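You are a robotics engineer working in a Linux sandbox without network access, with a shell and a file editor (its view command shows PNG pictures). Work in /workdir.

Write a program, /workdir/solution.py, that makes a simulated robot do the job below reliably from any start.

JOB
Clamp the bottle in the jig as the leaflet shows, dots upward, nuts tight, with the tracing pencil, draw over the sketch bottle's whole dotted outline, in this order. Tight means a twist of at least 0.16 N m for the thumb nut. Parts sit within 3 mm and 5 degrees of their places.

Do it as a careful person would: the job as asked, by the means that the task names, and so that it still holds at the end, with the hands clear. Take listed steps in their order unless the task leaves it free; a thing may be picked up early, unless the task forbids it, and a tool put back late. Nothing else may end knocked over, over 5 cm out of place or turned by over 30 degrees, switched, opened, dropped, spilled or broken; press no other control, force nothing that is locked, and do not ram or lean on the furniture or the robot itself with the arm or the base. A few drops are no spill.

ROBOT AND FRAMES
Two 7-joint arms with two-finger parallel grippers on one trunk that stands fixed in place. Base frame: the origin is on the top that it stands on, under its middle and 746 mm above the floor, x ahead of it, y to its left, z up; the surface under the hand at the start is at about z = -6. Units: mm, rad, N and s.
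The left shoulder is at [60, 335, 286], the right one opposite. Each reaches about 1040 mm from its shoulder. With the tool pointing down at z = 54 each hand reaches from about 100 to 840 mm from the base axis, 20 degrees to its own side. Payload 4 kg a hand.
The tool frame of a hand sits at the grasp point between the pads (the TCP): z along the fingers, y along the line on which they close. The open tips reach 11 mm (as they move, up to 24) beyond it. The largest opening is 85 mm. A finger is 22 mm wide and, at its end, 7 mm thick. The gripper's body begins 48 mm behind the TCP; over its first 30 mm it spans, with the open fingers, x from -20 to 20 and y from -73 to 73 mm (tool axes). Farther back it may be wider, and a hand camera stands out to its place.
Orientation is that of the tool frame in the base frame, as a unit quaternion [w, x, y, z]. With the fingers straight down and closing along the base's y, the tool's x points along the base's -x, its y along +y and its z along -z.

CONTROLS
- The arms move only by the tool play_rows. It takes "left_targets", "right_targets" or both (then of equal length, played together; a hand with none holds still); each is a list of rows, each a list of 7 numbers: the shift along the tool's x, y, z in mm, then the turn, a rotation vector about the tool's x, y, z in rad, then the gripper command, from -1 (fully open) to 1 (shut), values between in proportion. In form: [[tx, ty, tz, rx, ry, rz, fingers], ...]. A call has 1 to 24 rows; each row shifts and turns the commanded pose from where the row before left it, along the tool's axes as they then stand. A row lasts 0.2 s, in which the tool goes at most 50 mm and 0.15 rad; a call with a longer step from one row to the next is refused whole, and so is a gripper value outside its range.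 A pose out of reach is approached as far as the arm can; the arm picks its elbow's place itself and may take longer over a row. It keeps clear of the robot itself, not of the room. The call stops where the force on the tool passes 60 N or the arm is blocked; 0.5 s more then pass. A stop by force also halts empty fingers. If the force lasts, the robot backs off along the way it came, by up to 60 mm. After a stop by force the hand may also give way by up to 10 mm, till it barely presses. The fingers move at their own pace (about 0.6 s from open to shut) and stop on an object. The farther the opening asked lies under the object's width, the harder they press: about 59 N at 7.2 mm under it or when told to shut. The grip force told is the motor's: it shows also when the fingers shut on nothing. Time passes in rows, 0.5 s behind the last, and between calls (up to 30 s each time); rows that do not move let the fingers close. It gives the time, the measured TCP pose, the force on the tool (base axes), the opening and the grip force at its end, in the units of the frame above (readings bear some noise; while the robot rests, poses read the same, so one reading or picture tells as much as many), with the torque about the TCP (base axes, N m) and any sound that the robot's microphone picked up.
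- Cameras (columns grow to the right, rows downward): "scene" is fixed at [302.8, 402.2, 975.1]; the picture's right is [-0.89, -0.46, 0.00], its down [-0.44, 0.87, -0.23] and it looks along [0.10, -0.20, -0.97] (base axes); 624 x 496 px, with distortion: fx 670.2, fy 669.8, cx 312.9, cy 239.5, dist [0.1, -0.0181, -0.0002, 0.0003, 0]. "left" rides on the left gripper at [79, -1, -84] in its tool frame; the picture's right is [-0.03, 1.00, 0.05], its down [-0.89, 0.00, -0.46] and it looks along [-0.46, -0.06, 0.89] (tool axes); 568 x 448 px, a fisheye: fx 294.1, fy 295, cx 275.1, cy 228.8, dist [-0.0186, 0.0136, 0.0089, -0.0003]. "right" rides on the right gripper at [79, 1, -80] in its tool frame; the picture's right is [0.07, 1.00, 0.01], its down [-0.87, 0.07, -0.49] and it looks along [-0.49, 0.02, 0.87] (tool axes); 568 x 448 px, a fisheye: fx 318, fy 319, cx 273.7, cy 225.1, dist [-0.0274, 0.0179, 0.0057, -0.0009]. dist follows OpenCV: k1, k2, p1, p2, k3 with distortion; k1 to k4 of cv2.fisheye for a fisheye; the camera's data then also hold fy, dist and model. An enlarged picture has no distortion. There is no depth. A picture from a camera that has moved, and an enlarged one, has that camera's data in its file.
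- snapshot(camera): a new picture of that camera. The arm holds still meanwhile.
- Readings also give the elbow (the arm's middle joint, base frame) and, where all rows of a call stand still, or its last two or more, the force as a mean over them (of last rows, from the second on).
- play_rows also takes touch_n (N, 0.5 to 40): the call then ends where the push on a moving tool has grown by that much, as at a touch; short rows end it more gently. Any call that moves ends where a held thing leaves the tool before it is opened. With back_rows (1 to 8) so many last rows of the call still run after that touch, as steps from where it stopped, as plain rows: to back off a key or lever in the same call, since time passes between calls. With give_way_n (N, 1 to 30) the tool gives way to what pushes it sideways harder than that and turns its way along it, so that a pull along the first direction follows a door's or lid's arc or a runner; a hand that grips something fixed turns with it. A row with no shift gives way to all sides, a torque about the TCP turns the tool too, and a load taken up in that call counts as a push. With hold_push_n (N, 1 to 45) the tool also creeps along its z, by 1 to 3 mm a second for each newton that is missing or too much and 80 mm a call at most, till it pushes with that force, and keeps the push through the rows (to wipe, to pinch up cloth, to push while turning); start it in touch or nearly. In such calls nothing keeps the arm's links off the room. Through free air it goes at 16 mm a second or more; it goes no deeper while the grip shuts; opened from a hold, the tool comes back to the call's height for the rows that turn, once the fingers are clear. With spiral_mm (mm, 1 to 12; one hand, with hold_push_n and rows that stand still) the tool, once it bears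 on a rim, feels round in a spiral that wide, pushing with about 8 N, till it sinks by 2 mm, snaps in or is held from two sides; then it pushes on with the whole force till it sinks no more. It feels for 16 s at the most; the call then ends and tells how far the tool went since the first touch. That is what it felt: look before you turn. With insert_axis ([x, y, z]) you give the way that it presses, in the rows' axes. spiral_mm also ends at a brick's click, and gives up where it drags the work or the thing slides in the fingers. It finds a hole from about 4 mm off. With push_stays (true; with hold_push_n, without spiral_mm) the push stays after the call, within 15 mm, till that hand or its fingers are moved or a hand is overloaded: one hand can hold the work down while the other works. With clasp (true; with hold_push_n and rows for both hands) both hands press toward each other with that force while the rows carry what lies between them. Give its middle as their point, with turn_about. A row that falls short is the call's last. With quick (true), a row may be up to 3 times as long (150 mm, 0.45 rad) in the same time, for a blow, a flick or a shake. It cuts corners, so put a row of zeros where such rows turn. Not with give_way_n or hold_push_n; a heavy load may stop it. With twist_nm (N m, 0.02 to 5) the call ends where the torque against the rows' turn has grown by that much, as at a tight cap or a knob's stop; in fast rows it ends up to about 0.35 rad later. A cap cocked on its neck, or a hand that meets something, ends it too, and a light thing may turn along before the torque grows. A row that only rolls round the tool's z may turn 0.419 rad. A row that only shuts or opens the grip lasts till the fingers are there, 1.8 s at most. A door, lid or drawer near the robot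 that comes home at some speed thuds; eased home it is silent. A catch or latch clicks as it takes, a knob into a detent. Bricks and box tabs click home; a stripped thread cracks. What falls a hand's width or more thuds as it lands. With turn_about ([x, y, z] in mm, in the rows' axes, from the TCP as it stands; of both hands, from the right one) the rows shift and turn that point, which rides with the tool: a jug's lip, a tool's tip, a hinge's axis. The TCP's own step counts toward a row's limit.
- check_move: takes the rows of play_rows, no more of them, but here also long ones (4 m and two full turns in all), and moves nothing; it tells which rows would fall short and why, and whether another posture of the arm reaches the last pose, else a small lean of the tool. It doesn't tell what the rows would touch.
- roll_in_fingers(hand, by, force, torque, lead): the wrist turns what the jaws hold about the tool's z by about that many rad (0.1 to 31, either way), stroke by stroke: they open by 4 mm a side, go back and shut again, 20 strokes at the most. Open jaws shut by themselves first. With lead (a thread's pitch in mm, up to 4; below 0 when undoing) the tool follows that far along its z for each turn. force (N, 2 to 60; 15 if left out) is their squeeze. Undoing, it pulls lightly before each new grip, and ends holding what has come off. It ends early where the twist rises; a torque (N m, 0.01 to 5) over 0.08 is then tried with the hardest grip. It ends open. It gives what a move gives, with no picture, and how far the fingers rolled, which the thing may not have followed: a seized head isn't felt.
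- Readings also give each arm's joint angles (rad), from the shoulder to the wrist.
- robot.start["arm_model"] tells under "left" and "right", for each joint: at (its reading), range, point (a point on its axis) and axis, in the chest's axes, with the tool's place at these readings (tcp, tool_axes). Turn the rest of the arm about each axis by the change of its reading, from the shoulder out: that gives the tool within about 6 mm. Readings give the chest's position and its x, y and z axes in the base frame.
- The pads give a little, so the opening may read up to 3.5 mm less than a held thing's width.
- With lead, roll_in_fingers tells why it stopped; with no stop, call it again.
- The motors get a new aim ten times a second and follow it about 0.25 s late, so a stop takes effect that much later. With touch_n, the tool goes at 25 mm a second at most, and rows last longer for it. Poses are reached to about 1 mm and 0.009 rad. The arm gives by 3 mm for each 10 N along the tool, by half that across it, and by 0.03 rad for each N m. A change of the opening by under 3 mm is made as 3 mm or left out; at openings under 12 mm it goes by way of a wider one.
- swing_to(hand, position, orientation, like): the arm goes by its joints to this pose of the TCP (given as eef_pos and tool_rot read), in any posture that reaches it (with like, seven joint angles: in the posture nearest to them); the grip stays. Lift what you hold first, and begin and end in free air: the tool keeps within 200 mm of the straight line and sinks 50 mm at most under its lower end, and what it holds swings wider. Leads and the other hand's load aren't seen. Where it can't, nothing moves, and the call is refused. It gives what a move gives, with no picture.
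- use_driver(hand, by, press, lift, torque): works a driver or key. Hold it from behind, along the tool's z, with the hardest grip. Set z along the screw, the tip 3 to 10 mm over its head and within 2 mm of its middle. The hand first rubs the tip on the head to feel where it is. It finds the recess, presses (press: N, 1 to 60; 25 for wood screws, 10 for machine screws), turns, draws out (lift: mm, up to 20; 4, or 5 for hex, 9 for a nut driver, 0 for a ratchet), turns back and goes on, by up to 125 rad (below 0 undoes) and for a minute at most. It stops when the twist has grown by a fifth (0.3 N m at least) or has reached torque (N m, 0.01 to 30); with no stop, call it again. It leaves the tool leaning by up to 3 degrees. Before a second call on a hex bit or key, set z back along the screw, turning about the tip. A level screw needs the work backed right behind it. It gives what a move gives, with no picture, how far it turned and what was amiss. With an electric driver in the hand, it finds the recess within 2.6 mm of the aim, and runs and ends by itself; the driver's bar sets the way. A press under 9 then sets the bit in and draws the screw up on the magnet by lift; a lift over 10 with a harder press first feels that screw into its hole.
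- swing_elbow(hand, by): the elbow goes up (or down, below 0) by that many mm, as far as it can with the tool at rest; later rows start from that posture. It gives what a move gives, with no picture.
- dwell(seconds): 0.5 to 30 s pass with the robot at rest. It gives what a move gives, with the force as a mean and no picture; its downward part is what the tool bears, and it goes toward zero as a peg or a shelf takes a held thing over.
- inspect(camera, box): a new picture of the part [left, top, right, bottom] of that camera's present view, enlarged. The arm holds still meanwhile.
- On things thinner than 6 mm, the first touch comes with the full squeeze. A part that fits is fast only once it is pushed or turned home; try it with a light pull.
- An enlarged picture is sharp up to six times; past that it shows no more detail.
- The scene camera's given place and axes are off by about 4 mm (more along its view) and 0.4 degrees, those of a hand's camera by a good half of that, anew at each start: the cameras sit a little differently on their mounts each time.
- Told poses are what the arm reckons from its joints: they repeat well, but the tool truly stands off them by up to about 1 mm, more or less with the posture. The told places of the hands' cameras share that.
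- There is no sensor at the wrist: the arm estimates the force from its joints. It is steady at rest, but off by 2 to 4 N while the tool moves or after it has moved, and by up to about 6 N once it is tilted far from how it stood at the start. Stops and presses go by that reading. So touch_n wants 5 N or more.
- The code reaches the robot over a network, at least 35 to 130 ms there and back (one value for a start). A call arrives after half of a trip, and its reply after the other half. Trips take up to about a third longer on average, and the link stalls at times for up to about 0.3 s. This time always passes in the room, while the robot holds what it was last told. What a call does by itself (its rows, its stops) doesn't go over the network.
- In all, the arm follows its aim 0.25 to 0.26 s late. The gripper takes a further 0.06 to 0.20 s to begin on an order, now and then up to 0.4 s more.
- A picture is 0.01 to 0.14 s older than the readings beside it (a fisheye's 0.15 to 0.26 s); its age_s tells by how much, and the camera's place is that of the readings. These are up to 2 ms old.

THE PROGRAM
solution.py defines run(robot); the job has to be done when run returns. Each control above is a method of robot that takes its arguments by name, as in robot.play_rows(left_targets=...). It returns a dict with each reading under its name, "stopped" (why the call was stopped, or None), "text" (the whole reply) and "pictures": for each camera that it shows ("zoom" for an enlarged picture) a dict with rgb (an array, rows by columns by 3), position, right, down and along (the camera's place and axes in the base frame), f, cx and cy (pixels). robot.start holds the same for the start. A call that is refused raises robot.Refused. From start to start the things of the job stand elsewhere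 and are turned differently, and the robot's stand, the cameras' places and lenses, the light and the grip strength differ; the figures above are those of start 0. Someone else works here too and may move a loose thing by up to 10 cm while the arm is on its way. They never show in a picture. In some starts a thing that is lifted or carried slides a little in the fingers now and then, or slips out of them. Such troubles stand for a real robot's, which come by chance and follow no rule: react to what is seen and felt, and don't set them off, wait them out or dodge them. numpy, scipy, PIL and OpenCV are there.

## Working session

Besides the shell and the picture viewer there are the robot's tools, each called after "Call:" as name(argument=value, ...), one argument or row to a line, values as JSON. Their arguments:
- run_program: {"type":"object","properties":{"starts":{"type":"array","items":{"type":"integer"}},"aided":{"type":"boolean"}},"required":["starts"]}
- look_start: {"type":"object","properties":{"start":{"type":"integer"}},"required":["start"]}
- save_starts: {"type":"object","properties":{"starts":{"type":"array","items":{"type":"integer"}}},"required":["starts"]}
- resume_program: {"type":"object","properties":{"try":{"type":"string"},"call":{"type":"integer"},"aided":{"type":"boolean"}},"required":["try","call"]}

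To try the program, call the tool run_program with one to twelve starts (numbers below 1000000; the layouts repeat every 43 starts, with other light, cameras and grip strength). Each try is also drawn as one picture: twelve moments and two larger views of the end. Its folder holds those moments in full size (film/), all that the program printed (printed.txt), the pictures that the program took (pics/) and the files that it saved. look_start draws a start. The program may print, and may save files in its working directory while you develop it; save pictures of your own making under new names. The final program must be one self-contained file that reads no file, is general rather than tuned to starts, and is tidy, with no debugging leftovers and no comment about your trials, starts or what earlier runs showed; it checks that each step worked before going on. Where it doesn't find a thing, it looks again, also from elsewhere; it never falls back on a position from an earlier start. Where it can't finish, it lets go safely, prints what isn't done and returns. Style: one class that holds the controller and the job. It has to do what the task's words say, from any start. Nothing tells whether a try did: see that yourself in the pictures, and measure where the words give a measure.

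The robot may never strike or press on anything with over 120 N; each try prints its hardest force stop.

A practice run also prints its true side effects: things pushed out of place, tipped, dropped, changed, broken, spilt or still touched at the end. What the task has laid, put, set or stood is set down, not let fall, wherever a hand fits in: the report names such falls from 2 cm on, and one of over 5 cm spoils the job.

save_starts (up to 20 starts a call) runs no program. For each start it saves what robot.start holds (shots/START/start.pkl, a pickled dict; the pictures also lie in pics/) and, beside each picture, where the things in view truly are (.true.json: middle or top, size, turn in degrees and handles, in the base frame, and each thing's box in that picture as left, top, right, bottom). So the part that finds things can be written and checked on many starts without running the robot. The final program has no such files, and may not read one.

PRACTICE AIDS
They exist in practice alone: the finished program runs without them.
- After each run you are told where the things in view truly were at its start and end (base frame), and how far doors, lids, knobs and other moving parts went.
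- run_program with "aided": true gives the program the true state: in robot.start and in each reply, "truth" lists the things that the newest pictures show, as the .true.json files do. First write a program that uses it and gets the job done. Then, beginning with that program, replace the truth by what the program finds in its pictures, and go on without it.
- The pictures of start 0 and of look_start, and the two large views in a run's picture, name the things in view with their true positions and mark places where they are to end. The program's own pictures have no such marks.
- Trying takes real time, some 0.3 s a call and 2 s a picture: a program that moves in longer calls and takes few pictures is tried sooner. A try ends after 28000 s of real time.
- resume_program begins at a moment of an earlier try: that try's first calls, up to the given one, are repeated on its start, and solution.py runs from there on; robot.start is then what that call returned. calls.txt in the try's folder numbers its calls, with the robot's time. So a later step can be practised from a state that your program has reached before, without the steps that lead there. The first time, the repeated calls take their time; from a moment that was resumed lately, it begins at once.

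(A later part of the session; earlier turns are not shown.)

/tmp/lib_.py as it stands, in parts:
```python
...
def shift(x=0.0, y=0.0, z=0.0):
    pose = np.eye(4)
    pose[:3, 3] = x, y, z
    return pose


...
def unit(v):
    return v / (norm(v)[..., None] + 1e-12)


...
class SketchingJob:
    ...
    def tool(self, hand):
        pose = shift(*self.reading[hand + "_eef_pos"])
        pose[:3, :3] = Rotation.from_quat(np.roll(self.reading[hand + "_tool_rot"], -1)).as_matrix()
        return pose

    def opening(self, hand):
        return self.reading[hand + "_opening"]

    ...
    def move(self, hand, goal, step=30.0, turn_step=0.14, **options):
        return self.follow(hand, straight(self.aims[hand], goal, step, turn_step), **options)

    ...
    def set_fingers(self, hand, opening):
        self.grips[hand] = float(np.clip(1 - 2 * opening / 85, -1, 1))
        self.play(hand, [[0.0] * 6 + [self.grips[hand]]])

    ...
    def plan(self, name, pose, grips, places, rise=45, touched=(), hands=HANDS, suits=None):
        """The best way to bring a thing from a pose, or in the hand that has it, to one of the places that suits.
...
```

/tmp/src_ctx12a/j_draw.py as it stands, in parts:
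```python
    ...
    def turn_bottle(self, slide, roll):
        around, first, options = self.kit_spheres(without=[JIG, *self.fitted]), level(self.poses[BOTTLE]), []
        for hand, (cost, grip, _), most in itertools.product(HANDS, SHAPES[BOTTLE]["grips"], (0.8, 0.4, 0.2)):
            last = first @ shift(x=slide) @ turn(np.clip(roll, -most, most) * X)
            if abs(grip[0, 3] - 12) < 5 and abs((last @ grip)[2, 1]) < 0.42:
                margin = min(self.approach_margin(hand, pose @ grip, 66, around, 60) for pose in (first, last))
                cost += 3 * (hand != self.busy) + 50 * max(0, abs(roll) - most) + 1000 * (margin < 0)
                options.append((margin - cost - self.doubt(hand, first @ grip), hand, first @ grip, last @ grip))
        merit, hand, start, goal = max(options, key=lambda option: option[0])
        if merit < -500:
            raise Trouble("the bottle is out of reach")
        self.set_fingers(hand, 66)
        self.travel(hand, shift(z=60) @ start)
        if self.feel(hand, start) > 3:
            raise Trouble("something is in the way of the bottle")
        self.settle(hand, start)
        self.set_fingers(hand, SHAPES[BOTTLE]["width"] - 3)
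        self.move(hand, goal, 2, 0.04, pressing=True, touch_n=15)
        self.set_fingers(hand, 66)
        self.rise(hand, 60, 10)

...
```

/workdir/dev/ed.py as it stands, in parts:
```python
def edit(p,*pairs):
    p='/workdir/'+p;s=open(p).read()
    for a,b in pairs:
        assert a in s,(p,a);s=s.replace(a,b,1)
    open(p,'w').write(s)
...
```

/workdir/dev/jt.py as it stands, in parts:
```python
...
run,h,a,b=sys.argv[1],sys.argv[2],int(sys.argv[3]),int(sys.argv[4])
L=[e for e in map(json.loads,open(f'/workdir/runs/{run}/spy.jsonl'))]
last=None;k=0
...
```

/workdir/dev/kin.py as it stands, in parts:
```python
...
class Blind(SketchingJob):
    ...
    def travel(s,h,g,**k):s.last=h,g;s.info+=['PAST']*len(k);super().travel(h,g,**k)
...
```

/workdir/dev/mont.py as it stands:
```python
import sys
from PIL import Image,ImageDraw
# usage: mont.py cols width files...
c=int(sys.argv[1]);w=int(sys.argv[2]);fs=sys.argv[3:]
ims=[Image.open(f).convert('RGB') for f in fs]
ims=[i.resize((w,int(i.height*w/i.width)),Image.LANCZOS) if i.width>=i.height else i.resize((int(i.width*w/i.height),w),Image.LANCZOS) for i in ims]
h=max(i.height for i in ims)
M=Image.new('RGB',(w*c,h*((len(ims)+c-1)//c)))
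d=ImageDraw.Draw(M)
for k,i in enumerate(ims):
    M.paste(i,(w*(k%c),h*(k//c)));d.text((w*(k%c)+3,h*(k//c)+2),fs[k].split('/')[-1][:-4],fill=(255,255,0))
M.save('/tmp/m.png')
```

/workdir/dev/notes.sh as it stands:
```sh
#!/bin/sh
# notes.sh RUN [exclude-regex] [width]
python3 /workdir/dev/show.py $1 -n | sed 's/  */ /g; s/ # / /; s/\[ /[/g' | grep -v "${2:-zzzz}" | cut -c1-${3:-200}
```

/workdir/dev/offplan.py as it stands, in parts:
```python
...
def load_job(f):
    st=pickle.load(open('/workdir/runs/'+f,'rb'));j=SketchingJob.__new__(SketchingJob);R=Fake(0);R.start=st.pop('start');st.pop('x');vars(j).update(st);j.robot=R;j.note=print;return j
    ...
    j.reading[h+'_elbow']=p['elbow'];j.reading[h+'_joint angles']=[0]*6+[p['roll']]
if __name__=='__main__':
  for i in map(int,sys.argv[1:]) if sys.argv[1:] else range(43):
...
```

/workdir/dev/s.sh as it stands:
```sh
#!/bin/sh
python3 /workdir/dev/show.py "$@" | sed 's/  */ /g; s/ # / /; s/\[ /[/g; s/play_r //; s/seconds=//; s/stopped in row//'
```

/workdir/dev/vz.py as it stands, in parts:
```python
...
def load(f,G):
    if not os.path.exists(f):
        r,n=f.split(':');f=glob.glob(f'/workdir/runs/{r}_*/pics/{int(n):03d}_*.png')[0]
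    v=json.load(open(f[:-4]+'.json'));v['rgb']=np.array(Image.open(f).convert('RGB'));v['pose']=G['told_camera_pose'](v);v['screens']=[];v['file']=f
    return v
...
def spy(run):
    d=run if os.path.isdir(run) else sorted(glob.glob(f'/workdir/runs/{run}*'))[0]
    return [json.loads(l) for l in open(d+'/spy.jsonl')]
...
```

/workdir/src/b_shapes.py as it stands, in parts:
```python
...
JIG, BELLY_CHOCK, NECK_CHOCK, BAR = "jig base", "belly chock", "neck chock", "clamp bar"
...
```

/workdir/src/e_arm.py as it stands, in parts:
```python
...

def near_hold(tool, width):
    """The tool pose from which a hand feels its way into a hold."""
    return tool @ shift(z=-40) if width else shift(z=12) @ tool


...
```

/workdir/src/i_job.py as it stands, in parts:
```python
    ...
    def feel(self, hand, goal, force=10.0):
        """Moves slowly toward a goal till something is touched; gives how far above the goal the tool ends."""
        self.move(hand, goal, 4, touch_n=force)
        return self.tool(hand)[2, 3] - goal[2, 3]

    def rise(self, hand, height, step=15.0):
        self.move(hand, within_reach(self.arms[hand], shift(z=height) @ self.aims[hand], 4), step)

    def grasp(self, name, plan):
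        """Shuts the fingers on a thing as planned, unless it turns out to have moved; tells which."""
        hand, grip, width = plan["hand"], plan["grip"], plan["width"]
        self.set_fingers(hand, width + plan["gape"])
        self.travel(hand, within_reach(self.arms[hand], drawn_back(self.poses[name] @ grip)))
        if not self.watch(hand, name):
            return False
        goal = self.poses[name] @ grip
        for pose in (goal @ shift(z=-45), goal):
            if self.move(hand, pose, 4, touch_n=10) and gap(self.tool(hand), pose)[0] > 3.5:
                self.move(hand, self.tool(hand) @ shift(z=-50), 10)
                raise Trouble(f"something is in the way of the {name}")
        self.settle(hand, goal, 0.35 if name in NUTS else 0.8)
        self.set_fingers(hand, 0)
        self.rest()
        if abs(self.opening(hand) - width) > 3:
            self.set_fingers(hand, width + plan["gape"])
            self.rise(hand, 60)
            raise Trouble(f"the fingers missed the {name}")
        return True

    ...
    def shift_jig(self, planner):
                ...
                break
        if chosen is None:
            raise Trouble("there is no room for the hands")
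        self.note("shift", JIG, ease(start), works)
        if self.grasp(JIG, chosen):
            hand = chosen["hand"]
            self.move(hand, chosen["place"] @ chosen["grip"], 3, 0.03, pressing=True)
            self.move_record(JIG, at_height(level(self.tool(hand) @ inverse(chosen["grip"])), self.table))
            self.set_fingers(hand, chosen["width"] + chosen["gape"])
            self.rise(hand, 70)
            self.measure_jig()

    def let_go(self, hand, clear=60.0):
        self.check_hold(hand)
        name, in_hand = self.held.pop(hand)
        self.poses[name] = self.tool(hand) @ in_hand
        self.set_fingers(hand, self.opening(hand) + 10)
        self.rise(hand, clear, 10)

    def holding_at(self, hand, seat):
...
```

```bash
cd /workdir/dev; export OMP_NUM_THREADS=1; ./s.sh 043_start375 436 450 | cut -c1-210; ./s.sh 043_start375 466 478 | cut -c1-210; for r in ../runs/04[0-3]_*; do echo -n "$(basename $r | cut -c10-):"; ./notes.sh $(basename $r) | grep -E "^[0-9]+ bottle " | cut -d' ' -f5 | tr '\n' ' '; echo -n '| '; done
```

```text
436 r t495.1 [175.7,135.3,140.0] F[-1.5,-1.7,1.7] o65.9/0
437 swing_ r by=40.703529011265005 t496.0 [175.6,134.9,140.2] F[-1.6,-1.7,1.5] o65.9/0 {'right hand out of reach, approached as far as the arm can': 'row 1'}
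438 r t496.8 [174.7,134.2,112.9] F[-1.5,-1.6,2.2] o65.9/0
439 swing_ r by=40.254539397647704 t497.7 [174.9,134.4,113.4] F[-1.5,-1.4,2.5] o65.9/0 {'right hand out of reach, approached as far as the arm can': 'row 1'}
440 r touch_n=10.0 t501.3 [175.4,134.8,53.0] F[-0.3,-1.3,1.4] o65.9/0
441 r t502.1 [175.5,134.8,53.4] F[-0.2,-1.2,1.6] o65.9/0
442 dwell r 0.5 t503.2 [175.5,134.9,53.4] F[-0.3,-1.2,1.6] o65.9/0
443 r t504.4 [174.1,135.1,53.8] F[-2.9,-0.4,1.0] o52.5/22
444 r touch_n=15 t507.6 [172.2,134.8,53.7] F[-4.7,-1.2,2.3] o52.5/22
445 r t508.8 [173.0,133.9,53.5] F[-1.6,-0.9,2.9] o65.9/0
446 r t510.6 [173.6,133.6,113.9] F[-1.1,-1.4,2.1] o65.9/0
447 r t512.0 [172.8,133.7,167.1] F[-0.9,-1.4,2.8] o65.9/0
448 swing_ r by=46.17806478982766 t513.0 [173.0,134.0,166.6] F[-0.3,-1.6,3.5] o65.9/0 {'right hand out of reach, approached as far as the arm can': 'row 1'}
449 r t514.6 [178.4,69.1,210.6] F[0.5,-1.1,2.5] o65.9/0
450 dwell r 0.5 t515.7 [178.3,69.2,210.4] F[0.6,-1.1,2.5] o65.9/0
466 dwell l 0.5 t531.9 [-325.5,562.1,240.3] F[0.7,2.1,0.8] o85.3/0
467 r t532.9 [176.9,136.3,55.8] F[-0.9,-1.6,2.2] o65.9/0
468 r t533.7 [175.6,135.1,52.9] F[-0.5,-1.6,2.2] o65.9/0
469 dwell r 0.5 t534.8 [175.6,135.2,53.2] F[-0.5,-1.6,2.3] o65.9/0
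470 r t535.5 [176.8,136.5,55.9] F[-1.3,-0.8,2.2] o65.9/0
471 r t536.3 [174.9,135.0,53.7] F[-0.7,-0.3,2.9] o65.9/0
472 dwell r 0.5 t537.4 [175.1,135.1,53.9] F[-0.8,-0.3,2.9] o65.9/0
473 r t538.6 [174.3,135.2,54.1] F[-3.3,-0.8,2.5] o52.5/27
474 r touch_n=15 t541.6 [173.1,135.0,53.8] F[-3.9,-0.5,1.1] o52.5/27
475 r t542.6 [174.0,134.3,53.9] F[-2.0,-2.8,1.5] o65.9/0
476 r t544.6 [173.0,134.3,114.1] F[-1.9,-2.8,1.0] o65.9/0
477 r t546.2 [172.6,134.6,167.7] F[-2.6,-1.2,2.3] o65.9/0
478 swing_ r by=46.912292529562365 t547.3 [173.0,134.9,167.1] F[-2.8,-2.2,2.9] o65.9/0 {'right hand out of reach, approached as far as the arm can': 'row 1'}
301:-0.6 -5.0 -0.3 0.8 | 303:| 304:3.0 1.1 -5.1 -0.4 -0.9 | 309:0.7 -5.1 -0.4 -0.1 | 311:0.1 -4.9 1.1 -4.0 -0.3 | 314:-6.8 0.0 -5.4 -1.8 -3.2 | 319:-4.5 -0.8 -5.5 -1.9 -2.0 | 320:-1.8 -5.4 -1.9 -2.2 | 322:-5.1 -0.8 -5.7 -0.6 -1.0 -1.0 -1.3 | 337:-5.6 0.0 -4.8 -0.1 -2.1 | 339:-0.6 -5.1 -0.5 -0.7 | 342:-5.2 0.4 -5.4 0.3 0.4 | 349:1.1 9.4 0.9 1.2 | 350:0.5 -5.4 -0.9 -1.1 -0.8 | 353:-5.4 -0.5 -5.3 -0.5 -0.8 | 355:-5.0 -0.2 -5.4 -0.3 0.2 0.4 -5.3 -0.4 | 358:-0.4 -0.0 -5.0 -0.0 -0.5 | 360:-1.2 -4.9 -0.3 -0.1 | 364:-0.2 -5.3 0.8 -0.2 | 367:-3.5 -0.1 -5.3 0.8 -1.7 | 368:-4.2 -0.3 -5.4 -0.1 -0.7 | 370:-0.3 -5.1 0.2 -0.4 | 371:2.3 -5.1 0.1 -1.6 | 372:0.6 -5.3 0.4 -0.6 | 3:| 374:-5.3 -0.5 -5.5 -0.0 -0.9 | 375:-34.7 -29.3 -30.7 -29.4 -25.3 -28.8 -29.8 -31.8 -28.9 -21.0 -17.6 -2.5 -5.1 1.9 | 376:2.9 -0.8 -5.3 -0.2 -0.7 | 378:1.3 -5.1 1.1 1.1 | 379:-3.2 -2.6 -5.3 0.5 0.1 | 381:-4.1 -0.9 -5.1 -0.3 -0.7 | 383:| 384:-2.6 0.1 -5.5 -0.2 -9.3 -2.2 | 386:| 389:-0.9 -5.3 -0.2 -0.7 | 393:-4.5 0.9 9.3 0.3 -0.2 | 398:-5.6 -1.3 -4.8 -0.3 -4.4 -0.2 | 
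```

```bash
cd /workdir/dev; export OMP_NUM_THREADS=1; python3 - <<'E'
from offplan import *
import json
j=load_job('043_start375/tig.pkl');J=j.poses[JIG]
L=[json.loads(l) for l in open('../runs/043_start375/spy.jsonl')]
print(L[50].keys(), [k for l in L[:60] for k in l.get('r',l.get('out',{}))][:12])
E
cat spy.py | head -30; python3 mont.py 4 400 $(ls -v ../runs/043_start375/skin*.png | sed -n '1,3p;9,13p')
```

```text
dict_keys(['n', 'real', 'call', 'kw', 'r']) ['stopped', 'time', 'left_eef_pos', 'left_tool_rot', 'left_wrist_force', 'left_torque', 'left_opening', 'left_finger_force', 'left_joint angles', 'left_elbow', 'right_eef_pos', 'right_tool_rot']
import json,time,os,glob,numpy as np
class Spy:
    """dev-only proxy: logs every call, its reply and the picture file it made"""
    def __init__(s,robot):
        s._r=robot;s.start=robot.start;s.Refused=robot.Refused;s._f=open('spy.jsonl','w');s._n=0;s._t=time.time();s.truth=robot.start.get('truth')
        s._log('start',{},robot.start)
    def _log(s,name,kw,r):
        d={k:v for k,v in r.items() if k not in('pictures',)}
        if 'left_eef_pos' in d:d.pop('text',None)
        if r.get('truth'):s.truth=r['truth']
        if r.get('pictures'):
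            fs=sorted(glob.glob('pics/*.png'),key=lambda f:int(f[5:].split('_')[0]))
            if fs:
                d['file']=fs[-1]
                for p in r['pictures'].values():p['file']=fs[-1]
        s._f.write(json.dumps({'n':s._n,'real':round(time.time()-s._t,1),'call':name,'kw':kw,'r':d},default=lambda o:o.tolist() if hasattr(o,'tolist') else str(o))+'\n');s._f.flush()
    def note(s,*a):
        s._f.write(json.dumps({'n':s._n,'note':' '.join(str(x) for x in a)})+'\n');s._f.flush()
    def __getattr__(s,name):
        f=getattr(s._r,name)
        def g(**kw):
            s._n+=1
            try:r=f(**kw)
            except s._r.Refused as e:
                s._log(name,kw,{'refused':str(e)});raise
            s._log(name,kw,r);return r
        return g
```

View /tmp/m.png

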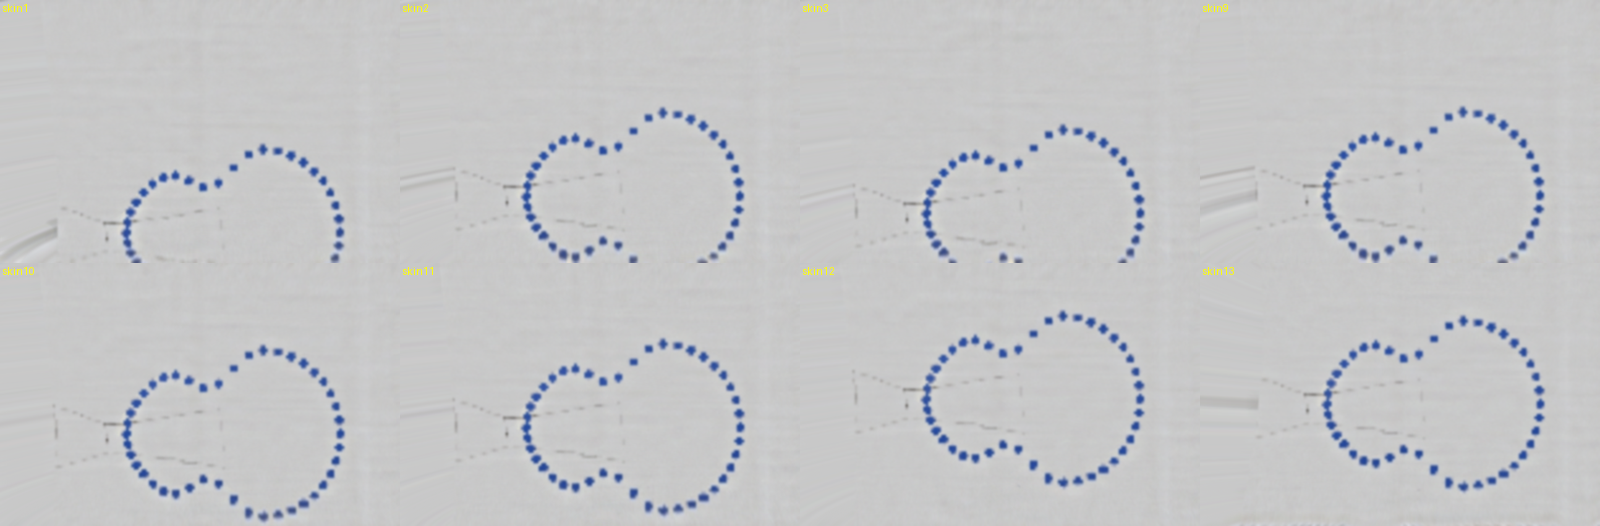

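```bash
cd /workdir/dev; export OMP_NUM_THREADS=1; python3 - <<'E'
from ed import *
edit('src/e_arm.py',('''def near_hold(''','''def slid_up(tool, distance=25.0):
    """A tool pose raised in the plane of its pads, so that they don't brush what lies between them."""
    return shift(*distance * unit(Z - tool[:3, 1] * tool[2, 1])) @ tool


def near_hold('''))
edit('src/i_job.py',('''    def grasp(self''','''    def release(self, hand, opening, height=60.0):
        """Opens the fingers and takes them up off what they held."""
        self.set_fingers(hand, opening)
        self.move(hand, slid_up(self.aims[hand]), 10)
        self.rise(hand, height - 25)

    def grasp(self'''),
('''            self.set_fingers(hand, width + plan["gape"])
            self.rise(hand, 60)
''','''            self.release(hand, width + plan["gape"])
'''),
('''            self.set_fingers(hand, chosen["width"] + chosen["gape"])
            self.rise(hand, 70)
''','''            self.release(hand, chosen["width"] + chosen["gape"], 70)
'''),
('''        self.set_fingers(hand, self.opening(hand) + 10)
        self.rise(hand, clear, 10)
''','''        self.release(hand, self.opening(hand) + 10, clear)
'''))
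edit('src/j_draw.py',('''        self.travel(hand, shift(z=60) @ start)
        if self.feel(hand, start) > 3:
''','''        self.travel(hand, shift(z=35) @ slid_up(start))
        if any(self.feel(hand, pose) > 3 for pose in (slid_up(start), start)):
'''),
('''        self.set_fingers(hand, 66)
        self.rise(hand, 60, 10)
''','''        self.release(hand, 66)
'''))
E
sed -n 1,36p exp_head.py; python3 mont.py 3 600 $(for s in 374 376 378 379 381 384 389 393 398; do ls -v ../runs/043_start$s/skin*.png | tail -1; done)
```

```text
import sys, pickle
sys.path.insert(0, '/workdir/dev')
from spy import Spy
np.set_printoptions(precision=2, suppress=True, linewidth=200)
import lay
def layout_of(start):
    tr=start['truth']
    def key(t):return (t['name'],round(t['centre'][0]),round(t['centre'][1]))
    def score(i):
        T=lay.truth(i);return sum(any(t['name']==u['name'] and abs(np.subtract(t['centre'][:2],u['centre'][:2])).max()<3 for u in T) for t in tr)
    return max(range(43),key=score)
def true_pose(t):
    x,y,z=t['centre'];a=np.radians(t['yaw']);n=t['name'];f=t['foot_top_z'][0]
    if n=='sketch bottle':return flat_pose(x,y,z,a-np.pi/2)
    if n in('belly chock','neck chock','clamp bar'):return flat_pose(x,y,f,a+np.pi/2)
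    return flat_pose(x,y,f,a)
def set_truth(j,T):
    nuts=list(NUTS)
    for t in T:
        n=t['name'];P=true_pose(t)
        if n=='thumb nut':
            if nuts:j.poses[nuts.pop(0)]=P
        elif n=='sketching leaflet':j.poses[LEAFLET]=P@shift(0,-t['size'][1]/2)
        elif n in SHAPES and n!=REST:j.poses[n]=P
    if BOTTLE in j.poses:j.poses[REST]=j.poses[BOTTLE]
    if PENCIL in j.poses:j.poses.setdefault(PENCIL_BLOCK,j.poses[PENCIL]@shift(z=-12))
    j.table=j.poses[JIG][2,3]
def resumed(cls,robot,run):
    st=pickle.load(open(f'/workdir/runs/{run}','rb'));j=cls.__new__(cls);now=robot.start
    robot.start=st.pop('start');x=st.pop('x');vars(j).update(st);j.robot=robot;j.rest()
    j.aims={h:j.tool(h) for h in HANDS};return j,x
def save_state(j,name,x=None):
    j.rest();j.robot.note('saved',name);pickle.dump({k:v for k,v in vars(j).items() if k not in('robot',)}|{'start':j.robot.start,'x':x},open(name,'wb'))
class Noted(SketchingJob):
```

View /tmp/m.png

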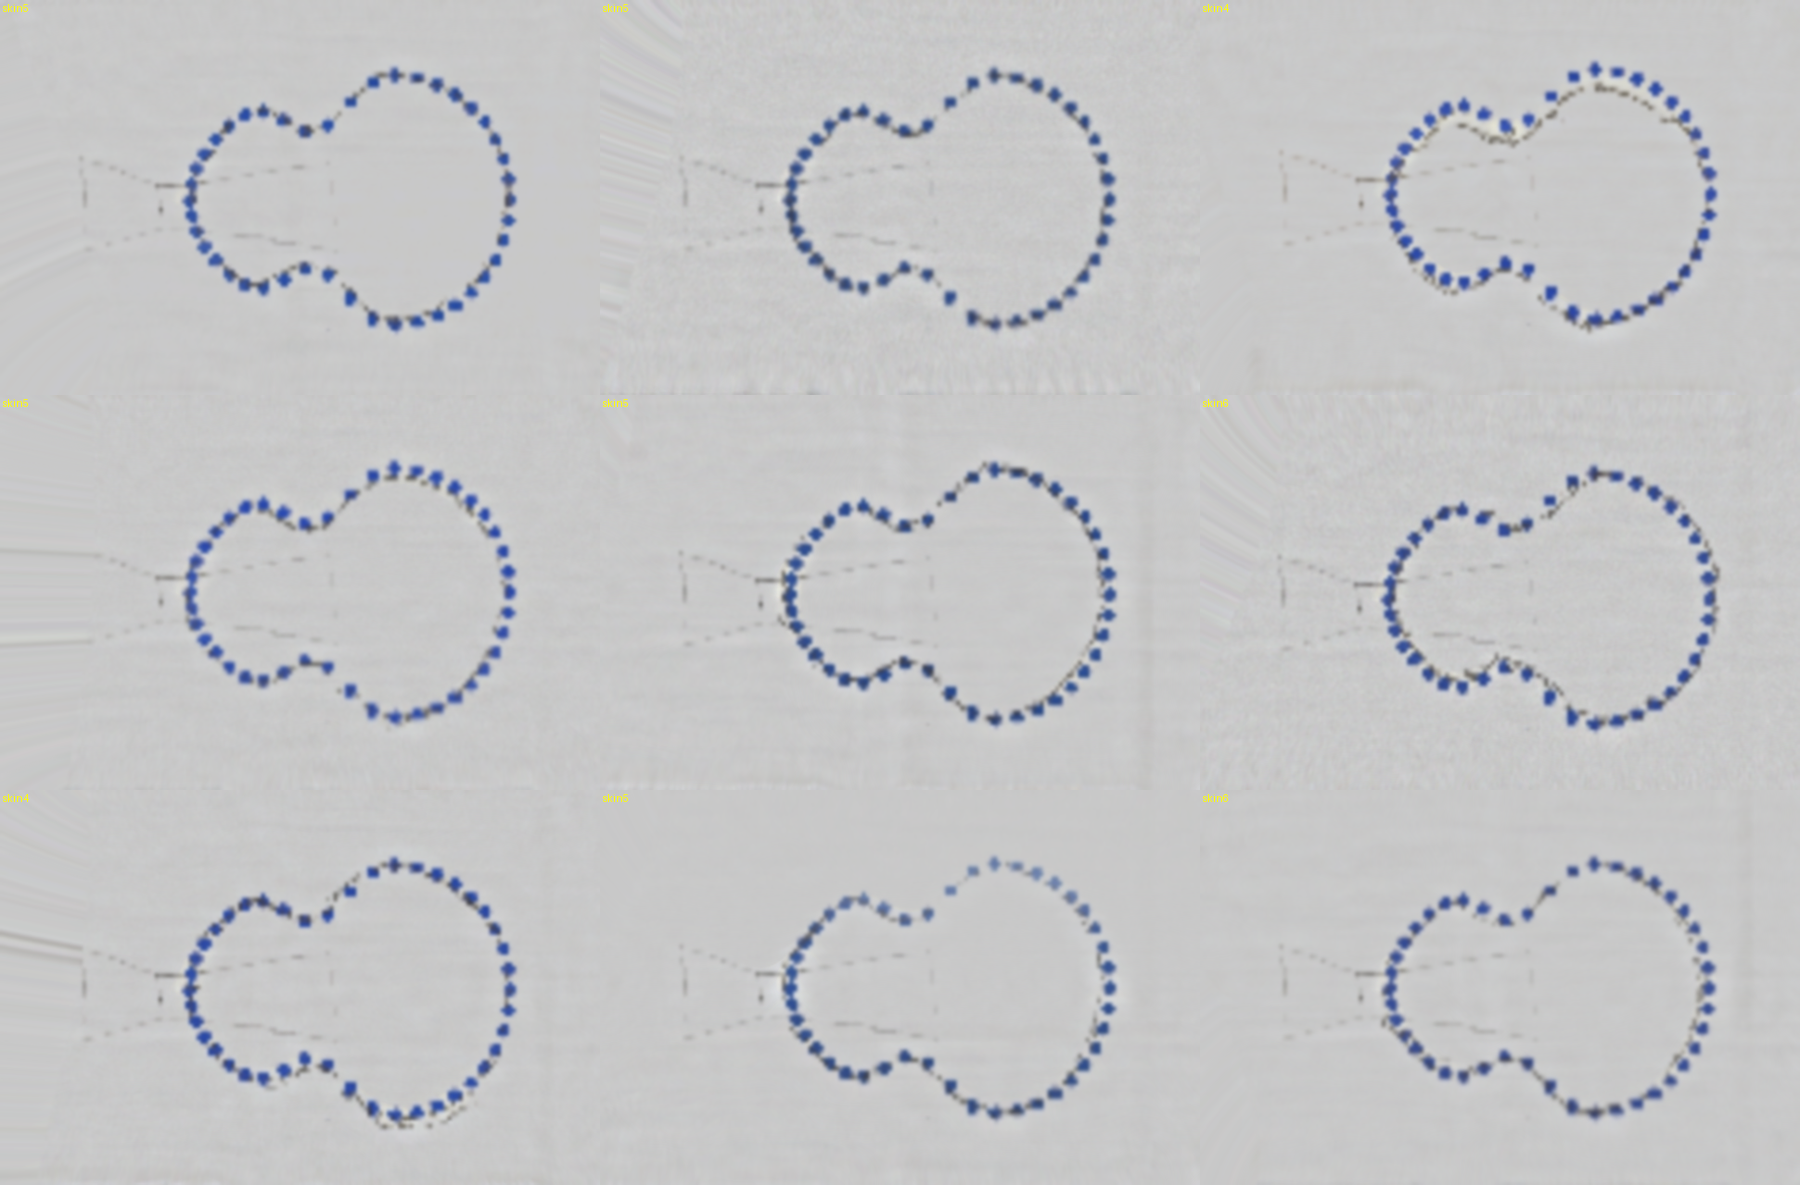

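```bash
cd /workdir/dev; sed -n '/# -* drawing/,/def draw(self/p' ../src/j_draw.py; cat ../src/d1_dots.py
```

```text
    # ------------------------------------------------------------ drawing

    def tip(self, hand):
        """Where the pencil's tip is, in the bottle's frame."""
        return (inverse(self.poses[BOTTLE]) @ self.tool(hand) @ self.held[hand][1])[:3, 3]

    def tip_to(self, hand, point):
        """The tool pose that brings the pencil's tip to a point in the bottle's frame."""
        now = (self.aims[hand] @ self.held[hand][1])[:3, 3]
        return shift(*(carried(self.poses[BOTTLE], point) - now)) @ self.aims[hand]

    def find_tip(self, hand, point):
        """Holds the pencil before a point of the bottle, and notes how it has swivelled in the fingers."""
        in_hand, eye = self.held[hand][1], self.mounts[hand][:3, 3]
        self.move(hand, self.tip_to(hand, point) @ shift(*18 * unit(eye - in_hand[:3, 3])), 15)
        self.rest()
        self.check_hold(hand)
        view = self.enlarge(hand, (self.tool(hand) @ in_hand)[:3, 3], 11)
        pixel = lead_tip(view, view["tool"] @ in_hand)
        self.note("tip", view["file"], pixel)
        if pixel is None:
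            raise Trouble("the pencil's tip isn't seen")
        pivot = carried(in_hand, PENCIL_PIVOT * Z)
        axes = pivot - eye - np.outer(np.arange(140, 210, 0.1), sight_lines(view, pixel) @ view["tool"][:3, :3])
        swivel = np.cross(in_hand[:3, 2], unit(axes[np.abs(norm(axes) - PENCIL_PIVOT).argmin()]))
        self.held[hand] = PENCIL, nudged(in_hand, shift(*pivot), np.append(0 * Z, swivel))

    def register(self, hand, dots):
        """Finds from pictures where the dots and the pencil's tip are; gives how far off they were."""
        bottle, tip = self.poses[BOTTLE], self.held[hand][1][:3, 3]
        ends = on_bottle(np.array([(dots[:, 0].min(), 0), (dots[:, 0].max(), 0)]))
        self.find_tip(hand, ends[(carried(bottle, ends) @ self.aims[hand][:3, 0]).argmin()])
        pose = follow_dots(self.dots_view(hand), bottle, dots)
        if pose is None:
            raise Trouble("the dots aren't where they were")
        self.poses[BOTTLE] = pose
        change = carried(pose - bottle, ends) - self.aims[hand][:3, :3] @ (self.held[hand][1][:3, 3] - tip)
        self.note("register", change.ravel(), self.held[hand][1][:3, 3], np.multiply(self.bottle_offsets(), [1, 57.3]))
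        return norm(change[:, :2]).max()

    def touch_down(self, hand, spot, height):
        """Lowers the pencil onto a spot, from a height that covers all doubt; gives the force read in the air.

        The touch also tells how far the tip is from the camera.
        """
        outward = outward_at(spot)
        self.move(hand, self.tip_to(hand, on_bottle(spot) + (height + 3) * outward), 15)
        self.move(hand, self.tip_to(hand, on_bottle(spot) + height * outward))
        up, forces = self.poses[BOTTLE][:3, :3] @ outward, [self.force(hand)]
        for _ in range(int(5 * height + 8)):
            self.move(hand, shift(*-0.4 * up) @ self.aims[hand], pressing=True)
            self.check_hold(hand)
            forces.append(self.force(hand))
            idle = np.median(forces[-10:-2] or forces[:1], axis=0)
            if min((forces[-2:] - idle) @ up) > 1.6:
                self.note("touch", np.round(forces @ up, 1), skin_height(self.tip(hand)).round(1))
                sight = unit((self.held[hand][1] - self.mounts[hand])[:3, 3])
                deeper = skin_height(self.tip(hand)) / -(up @ self.aims[hand][:3, :3] @ sight)
                self.held[hand] = PENCIL, shift(*deeper * sight) @ self.held[hand][1]
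                return idle
        raise Trouble("the pencil doesn't touch the bottle")

    def trace(self, hand, path):
        """Draws along a path of close spots till it ends or the tip sticks; gives the spots on which the tip has rested.

        The arm is springy and the tip drags behind its aim, so each step pulls the tip toward a spot a little ahead.
        """
        bottle, idle = self.poses[BOTTLE], self.touch_down(hand, path[0], 2.0)
        axis = (inverse(bottle) @ self.aims[hand] @ self.held[hand][1])[:3, 2]
        give = SIDE_GIVE * np.eye(3) + (END_GIVE - SIDE_GIVE) * np.outer(axis, axis)
        push, drag, felt, left, marks = 0.8 * PENCIL_PUSH, 0.6 * PENCIL_PUSH, [PENCIL_PUSH], [np.inf] * 4, []
        while True:
            tip = self.tip(hand)
            marks += [spot_under(tip)] if np.mean(felt[-2:]) > 0.7 else []
            path = path[norm(path[:30] - spot_under(tip)).argmin():]
            left.append(len(path))
            if len(path) <= 9 or left[-5] - len(path) < 4 or felt[-1] > 15 or norm(tip - on_bottle(path[0])) > 3:
                break
            outward = outward_at(path[8])
            goal = on_bottle(path[8]) + skin_height(tip) * outward
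            onward = unit(goal - tip)
            if self.move(hand, self.tip_to(hand, goal + give @ (drag * onward - push * outward)), 1.2, pressing=True):
                break
            felt.append((self.force(hand) - idle) @ bottle[:3, :3] @ outward)
            push = np.clip(push + 0.35 * np.clip(PENCIL_PUSH - felt[-1], -3, 3), 0, 9)
            drag = np.clip(drag + 0.4 * (goal - self.tip(hand)) @ onward / SIDE_GIVE, 0, 6)
        self.note("trace", len(path), skin_height(tip).round(1), np.round(felt, 1), norm(np.diff(marks, axis=0)).round(1))
        self.move(hand, self.tip_to(hand, self.tip(hand) + 5 * outward_at(path[0])))
        self.rise(hand, 12)
        return marks

    def trace_outline(self, hand, dots):
        """Goes over the outline, once the bottle lies still, and again wherever the marks are sparse.

        A stroke counts only if neither the pencil nor the bottle has shifted meanwhile. On the bottle's sides the
        round tip bears with its inner flank, so the strokes are spread a little.
        """
        loop = evenly(dots * [1, 1.025], 0.25)
        self.register(hand, dots)
        self.touch_down(hand, loop[loop[:, 0].argmin()], 6)
        self.rise(hand, 16)
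        for _ in range(6):
            if self.register(hand, dots) < 0.6:
                break
            self.rest(12)
        rounds = [(0.6, 1), (0.6, 1), (1.5, 1), (1.5, -1), (1.7, -1), (1.7, 1), (2.0, -1)]
        for (within, sense), stroke in itertools.product(rounds, downhill_strokes(loop)):
            stroke, step = stroke[::sense], sense * np.sign(stroke[1] - stroke[0])
            due = stroke[cdist(loop[stroke % len(loop)], self.marks).min(1, initial=np.inf) > within]
            if len(due):
                marks = self.trace(hand, loop[np.arange(due[0] - 4 * step, due[-1] + 11 * step, step) % len(loop)])
                if self.register(hand, dots) < 1.6:
                    self.marks = np.vstack([self.marks, marks])
                self.note("marks", within, sense, len(due), cdist(marks, loop).min(1).max().round(1), (cdist(loop, self.marks).min(1, initial=9) > 1.5).sum())
        if cdist(loop, self.marks).min(1, initial=np.inf).max() > 2.0:
            raise Trouble("a part of the outline isn't drawn over")

    def plan_pencil(self):
        """The best way to draw with the pencil, and to take it for that."""
        best = dict(merit=-np.inf)
        for hand in [self.holder(PENCIL)] if self.holder(PENCIL) else HANDS:
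            plan = self.plan_seat(PENCIL, hands=[hand])
            if plan["merit"] > best["merit"]:
                drawing = self.plan_drawing(hand, plan["grip"])
                best = max(best, {**plan, **drawing, "merit": plan["merit"] + drawing["merit"] - 30}, key=lambda option: option["merit"])
        return best

    def draw(self):


# ---------------------------------------------------------------- the dotted outline

BELLY_RADIUS, SKIN_STEP = 26.0, 0.15
PENCIL_PUSH, SIDE_GIVE, END_GIVE = 2.6, 0.7, 0.37
SKIN_GRID = np.stack(np.meshgrid(np.arange(-25, 72, SKIN_STEP), np.arange(-32, 32, SKIN_STEP)), -1)


def bottle_radius(x):
    return np.interp(x, *np.transpose(BOTTLE_BODY[:-2]))


def on_bottle(spots):
    """Points in the bottle's frame for spots on its unrolled skin: mm along it, and mm round it from its top."""
    along, angle = spots[..., 0], spots[..., 1] / BELLY_RADIUS
    return np.stack([along, bottle_radius(along) * np.sin(angle), bottle_radius(along) * np.cos(angle)], -1)


def unrolled(view, pose):
    """The bottle's upper side, unrolled over SKIN_GRID: its colours as shares of its own white."""
    image = sample(view["rgb"].astype(np.float32), project(view, carried(pose, on_bottle(SKIN_GRID))))
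    image = cv2.GaussianBlur(image, (0, 0), 0.2 / SKIN_STEP) + 10
    return image / (cv2.medianBlur((image - 10).astype(np.uint8), int(3 / SKIN_STEP) * 2 + 1) + 10.0)


def blue_dots(skin):
    """The spots of the blue dots on an unrolled skin."""
    blue = cv2.GaussianBlur((skin[..., 2] - skin[..., 0]) * (skin[..., 0] < 0.8), (0, 0), 0.4 / SKIN_STEP)
    peaks = (blue == ndimage.maximum_filter(blue, int(2.4 / SKIN_STEP))) & (blue > max(0.06, 0.25 * blue.max()))
    return SKIN_GRID[peaks]


def closed_loop(spots):
    """The largest chain of spots, in the order of the shortest way round it."""
    apart = norm(spots[:, None] - spots)
    labels = connected_components(apart < 7)[1]
    order, rest = [], list(np.flatnonzero(labels == np.bincount(labels).argmax()))
    while rest:
        order.append(rest.pop(apart[order[-1], rest].argmin() if order else 0))
    for _, (i, k) in itertools.product(range(5), itertools.combinations(range(len(order)), 2)):
        a, b, c, d = order[i - 1], order[i], order[k - 1], order[k]
        if apart[a, c] + apart[b, d] < apart[a, b] + apart[c, d] - 1e-6:
            order[i:k] = order[i:k][::-1]
    return spots[order]


def lead_tip(view, pencil):
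    """The pixel of a held pencil's tip, found by the bare wood of its point before the white bottle; or None."""
    per_mm, (behind, tip) = view["f"] / gap(view["pose"], pencil)[0], project(view, carried(pencil, [5 * Z, 0 * Z]))
    half, across = int(8 * per_mm), unit(tip - behind)[::-1] * [1, -1]

    def cone(low, high, more):
        rings = np.vstack([circle(height * Z, 0.3 + 0.23 * height + more, 16)[:, :3] for height in (low, high)])
        corners = cv2.convexHull((project(view, carried(pencil, rings)) - tip + half).round().astype(np.int32))
        return cv2.fillConvexPoly(np.zeros((2 * half + 1,) * 2, np.float32), corners, 1)

    def aside(image, middle):
        return (np.moveaxis(np.indices(image.shape)[::-1], 0, -1) - middle) @ across / per_mm

    image = tones(view, 0.12 * per_mm)
    redness = image[..., 0] - image[..., 2]
    redness = (redness - np.median(redness[image[..., 2] > np.median(image[..., 2])])).clip(0, 0.3)
    around = cone(0, 6, 2) * (1 - cone(2.5, 16, 0.1))
    wood, *sides = [cv2.filter2D(redness, -1, part / (part.sum() + 1e-6))
                    for part in (cone(3, 8, 0), around * (aside(around, half) < 0), around * (aside(around, half) > 0))]
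    _, score, _, pixel = cv2.minMaxLoc((wood - np.maximum(*sides)) * (np.abs(aside(wood, tip)) < 2))
    return np.array(pixel, float) if score > 0.12 else None


def evenly(loop, spacing):
    """Spots at about that spacing round a closed loop."""
    loop = np.vstack([loop, loop[:1]])
    lengths = np.append(0, np.cumsum(norm(np.diff(loop, axis=0))))
    at = np.linspace(0, lengths[-1], int(lengths[-1] / spacing) + 1, endpoint=False)
    return np.column_stack([np.interp(at, lengths, part) for part in loop.T])


def downhill_strokes(loop, longest=90):
    """The indices, rising or falling, of short strokes that cover a loop, each of which runs down the bottle's side."""
    depth = ndimage.gaussian_filter1d(np.abs(loop[:, 1]), 8, mode="wrap")
    senses = np.where(np.roll(depth, -1) > depth, 1, -1)
    turns = np.flatnonzero(senses != np.roll(senses, 1))
    return [part for first, last in zip(turns, [*turns[1:], turns[0] + len(loop)])
            for part in np.array_split(np.arange(first, last + 1)[::senses[first]], (last - first) // longest + 1)]


def follow_dots(view, pose, dots):
    """The bottle's pose, close to the given one, that puts its known dots where a view shows them; or None."""
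    per_mm, slack = view["f"] / gap(view["pose"], pose)[0], np.array([3, 3, 2, 0.05, 0.01, 0.03])

    def places(spots, twist):
        return project(view, carried(nudged(pose, pose, twist * slack), on_bottle(spots))) / per_mm

    twist = np.zeros(6)
    seen = places(blue_dots(unrolled(view, pose)), twist)
    shifts = seen[:, None] - places(dots, twist)
    pairs = np.argwhere(norm(shifts) < 12)
    agree = cdist(*[shifts[tuple(pairs.T)]] * 2) < 0.9
    if agree.sum(1).max(initial=0) < 12:
        return None
    which, known = pairs[agree[agree.sum(1).argmax()]].T
    for _ in range(3):
        twist = least_squares(lambda t: np.append((places(dots[known], t) - seen[which]) / 0.2, t), twist).x
        which, known = np.nonzero(cdist(seen, places(dots, twist)) < 0.9)
    return nudged(pose, pose, twist * slack)


def outward_at(spot):
    return unit(on_bottle(spot) * [0, 1, 1])


def skin_height(points):
    """How far points in the bottle's frame lie above its skin."""
    return norm(points[..., 1:]) - bottle_radius(points[..., 0])


def spot_under(point):
    return np.array([point[0], BELLY_RADIUS * np.arctan2(point[1], point[2])])
```

```bash
cd /workdir/dev; ./notes.sh 043_start378 "sight\|skin" 130 | sed -n '/STEP tracing/,$p' | head -60; ./notes.sh 043_start378 | grep calibrate
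```

```text
926 STEP tracing the outline 1226
927 saved tra.pkl
935 bottle 44 1.7 -5.1
961 bottle 44 -0.0 1.1
961 plan tracing pencil -9.651415609995233 left 20
977 draw left 8.071775923062518 [0.1 -0.25 -0.96] [-0.78 -0.11 -0.61] [78.68 0.91 65.72] 52.0
1016 hold [-1.4 -3.9 6.6] [-0.82 -0.03 -0.24] 50.5
1019 tip pics/1083_zoom.png [296. 294.]
1020 register [0.93 0.93 -0.01 1.35 0.96 -0.18] [13.08 -0.02 69.24] [0.65 2.22]
1042 touch [4. 4.1 4.4 4.3 4.6 4.6 4.6 4.6 4.6 4.8 4.8 4.3 4.3 4.3 4.7 4.7 4.3 4.4 4.4 6.3 6.7] -1.3
1046 tip pics/1110_zoom.png [289. 291.]
1047 register [0.08 0. 0.12 -0.02 -0.01 -0.15] [13.65 0.01 67.77] [0.76 2.12]
1058 touch [2.2 2.6 2.6 2.6 2.7 2.7 3.7 3.6 5. 5.4] -0.6
1068 trace 2 1.2 [2.6 2.5 2. 3. 1.6 2.4 1.3 2.5 2.9 2.6 3.5] [1. 0.8 2.7 4. 0.7 3.9 0.4 1.4 1.3 3.1]
1073 tip pics/1138_zoom.png [289. 290.]
1074 register [0.23 0.39 0.23 0.17 0.39 0.19] [14.02 -0. 67.04] [1.12 2.05]
1074 marks 0.6 1 60 1.0 533
1081 touch [4. 4. 4. 5.3 6.4 7.2] 1.0
1090 trace 7 0.9 [2.6 1.3 1.4 1.2 2.2 1.1 1.9 2.1 1.6 1.7] [2.4 0.4 0.7 0.2 2.8 2.3 1.2 3. 2.6]
1095 tip pics/1160_zoom.png [291. 289.]
1096 register [-0.19 0.08 -0.14 -0.18 0.08 -0.17] [13.26 0.16 69.1 ] [1.05 2.16]
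1096 marks 0.6 1 55 1.1 480
1110 touch [2. 2. 2.7 2.6 2.5 2.5 2.1 2.4 2.4 3. 2.9 4.7 5.1] -1.8
1116 trace 1 -1.1 [2.6 2.1 2.6 2.9 2.6 3.6 1.6] [1.8 2.1 3.2 2.3 1.4 5. ]
1121 tip pics/1186_zoom.png [286. 291.]
1122 register [0.22 -0.32 0.1 0.28 -0.32 0.11] [13.88 0.06 67.2 ] [0.87 2.04]
1122 marks 0.6 1 50 0.4 422
1136 touch [2.2 2.2 2.4 2.4 2.3 2.1 2.2 2.2 2.2 2.1 3.7 4.3 4.7] -1.0
1146 trace 1 -0.0 [2.6 1. 0.9 2.5 1.6 1.6 2.2 1.8 1.1 1.9 2.3] [2.4 2.5 1.2 1.9 1.7 0.4 2. 1.9 2. 2.8]
1151 tip pics/1217_zoom.png [286. 287.]
1152 register [-0.07 0.18 -0.04 -0.08 0.18 0.02] [14.32 0.05 66.23] [1. 2.05]
1152 marks 0.6 1 57 0.8 359
1161 touch [2.9 2.8 2.9 3.2 3.2 3.2 4.7 5.2] 0.5
1172 trace 2 -0.5 [2.6 4.3 4. 3.8 2.1 0.6 -0.7 0. 2. 2.4 3. 2.5] [0.7 1.9 1. 1.6 2.9 6.5 1.7 1.3 2.6]
1177 tip pics/1243_zoom.png [285. 290.]
1178 register [0.05 -0.66 0.02 0.01 -0.66 -0. ] [14.17 -0.02 66.68] [0.4 2.14]
1178 marks 0.6 1 72 0.6 308
1188 touch [2.9 2.9 2.8 2.8 2.8 2.2 2.7 4.9 5. ] -0.1
1192 trace 8 0.1 [2.6 0.8 0.7 0.8 2.3] [2.2 2.6 1.5 2.1]
1197 tip pics/1263_zoom.png [289. 290.]
1198 register [0.05 0.31 0.02 0.09 0.31 0.03] [14.22 -0.01 66.62] [0.67 2.2 ]
1198 marks 0.6 1 29 0.5 275
1207 touch [3.9 4. 3.6 3.6 3.8 3.6 6.3 6.5] 0.4
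1219 trace 9 -0.8 [2.6 -2.7 -0.5 -0.5 1.4 2.4 1.7 5.1 1.2 4.1 3.9 2.2 2.2] [7.9 1. 0.1 4.8 1. 1.2 4.7 2. ]
1224 tip pics/1290_zoom.png [289. 290.]
1225 register [0.13 -0.7 -0.28 0.1 -0.7 -0.33] [14.02 -0. 67.05] [0. 2.05]
1225 marks 0.6 1 77 1.1 227
1235 touch [3.6 3.6 4. 4.1 4.1 4.1 4. 6.5 6.8] 0.1
1248 trace 4 1.3 [2.6 2.8 2.8 2.7 1.2 1.5 0.7 1.4 2.4 3.6 3.9 1.9 3.1 3.9] [0.1 0.7 0.2 3.6 2.1 4.4 2. 1.4 1. 1.1 2.7 3.7 1.7]
1253 tip pics/1320_zoom.png [288. 290.]
1254 register [-0.05 0.02 0.03 0.03 0.02 0.06] [13.98 -0.08 67.14] [0.07 1.98]
1254 marks 0.6 1 76 1.0 146
1261 touch [3.8 3.7 3.8 3.7 5.9 6.3] 0.9
1268 trace 6 0.3 [2.6 1.7 1.4 2.3 2.2 2.5 2.1 2.1] [2.2 1.8 0.3 1.5 1. 1.3 1.8]
1273 tip pics/1340_zoom.png [289. 291.]
1274 register [0.22 0.78 0.5 0.16 0.77 0.46] [13.2 0.02 68.9 ] [0.82 2.02]
1274 marks 0.6 1 30 1.4 115
1286 touch [3.5 3.6 3.5 3.5 3.5 3.2 4.2 4.3 4.3 6.4 6.3] -0.5
1296 trace 9 1.1 [2.6 0.9 0.8 2.5 2.3 2. 3.2 0.9 0.9 1.7 1.4] [3.1 2. 1. 0.9 1.2 1.1 3.3 2.8 2.4 2.6]
1301 tip pics/1368_zoom.png [289. 291.]
2 calibrate left 0.9844847175309768
4 calibrate right 0.8150670519839877
52 calibrate right 0.6301328005246394
```

```bash
cd /workdir/dev; export OMP_NUM_THREADS=1; cat > tips.py <<'E'
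from offplan import *
import json,re
def notes(run):return [(d['n'],d['note']) for d in map(json.loads,open(f'/workdir/runs/{run}/spy.jsonl')) if 'note' in d]
def tips(run):return [(f'/workdir/runs/{run}/'+t.split()[1],np.array(re.findall(r'[\d.]+',t.split('[')[1]),float)) for n,t in notes(run) if t.startswith('tip ') and '[' in t]
if __name__=='__main__':
    T=[]
    for s in (374,376,378,379,381,384,389,393,398):
        for f,p in tips(f'043_start{s}')[1:8:6]:
            v=load(f,G);im=v['rgb'].copy();x,y=p.astype(int);c=im[y-110:y+90,x-75:x+75].copy();cv2.line(c,(20,110),(50,110),(0,255,0),1);cv2.line(c,(100,110),(130,110),(0,255,0),1);cv2.line(c,(75,0),(75,50),(0,255,0),1)
            cv2.putText(c,f'{s} {v["f"]/165:.0f}',(2,12),0,.4,(255,0,0));T.append(c)
    Image.fromarray(np.vstack([np.hstack(T[0::2]),np.hstack(T[1::2])])).save('/tmp/m.png')
E
python3 tips.py
```

```text
(no output)
```

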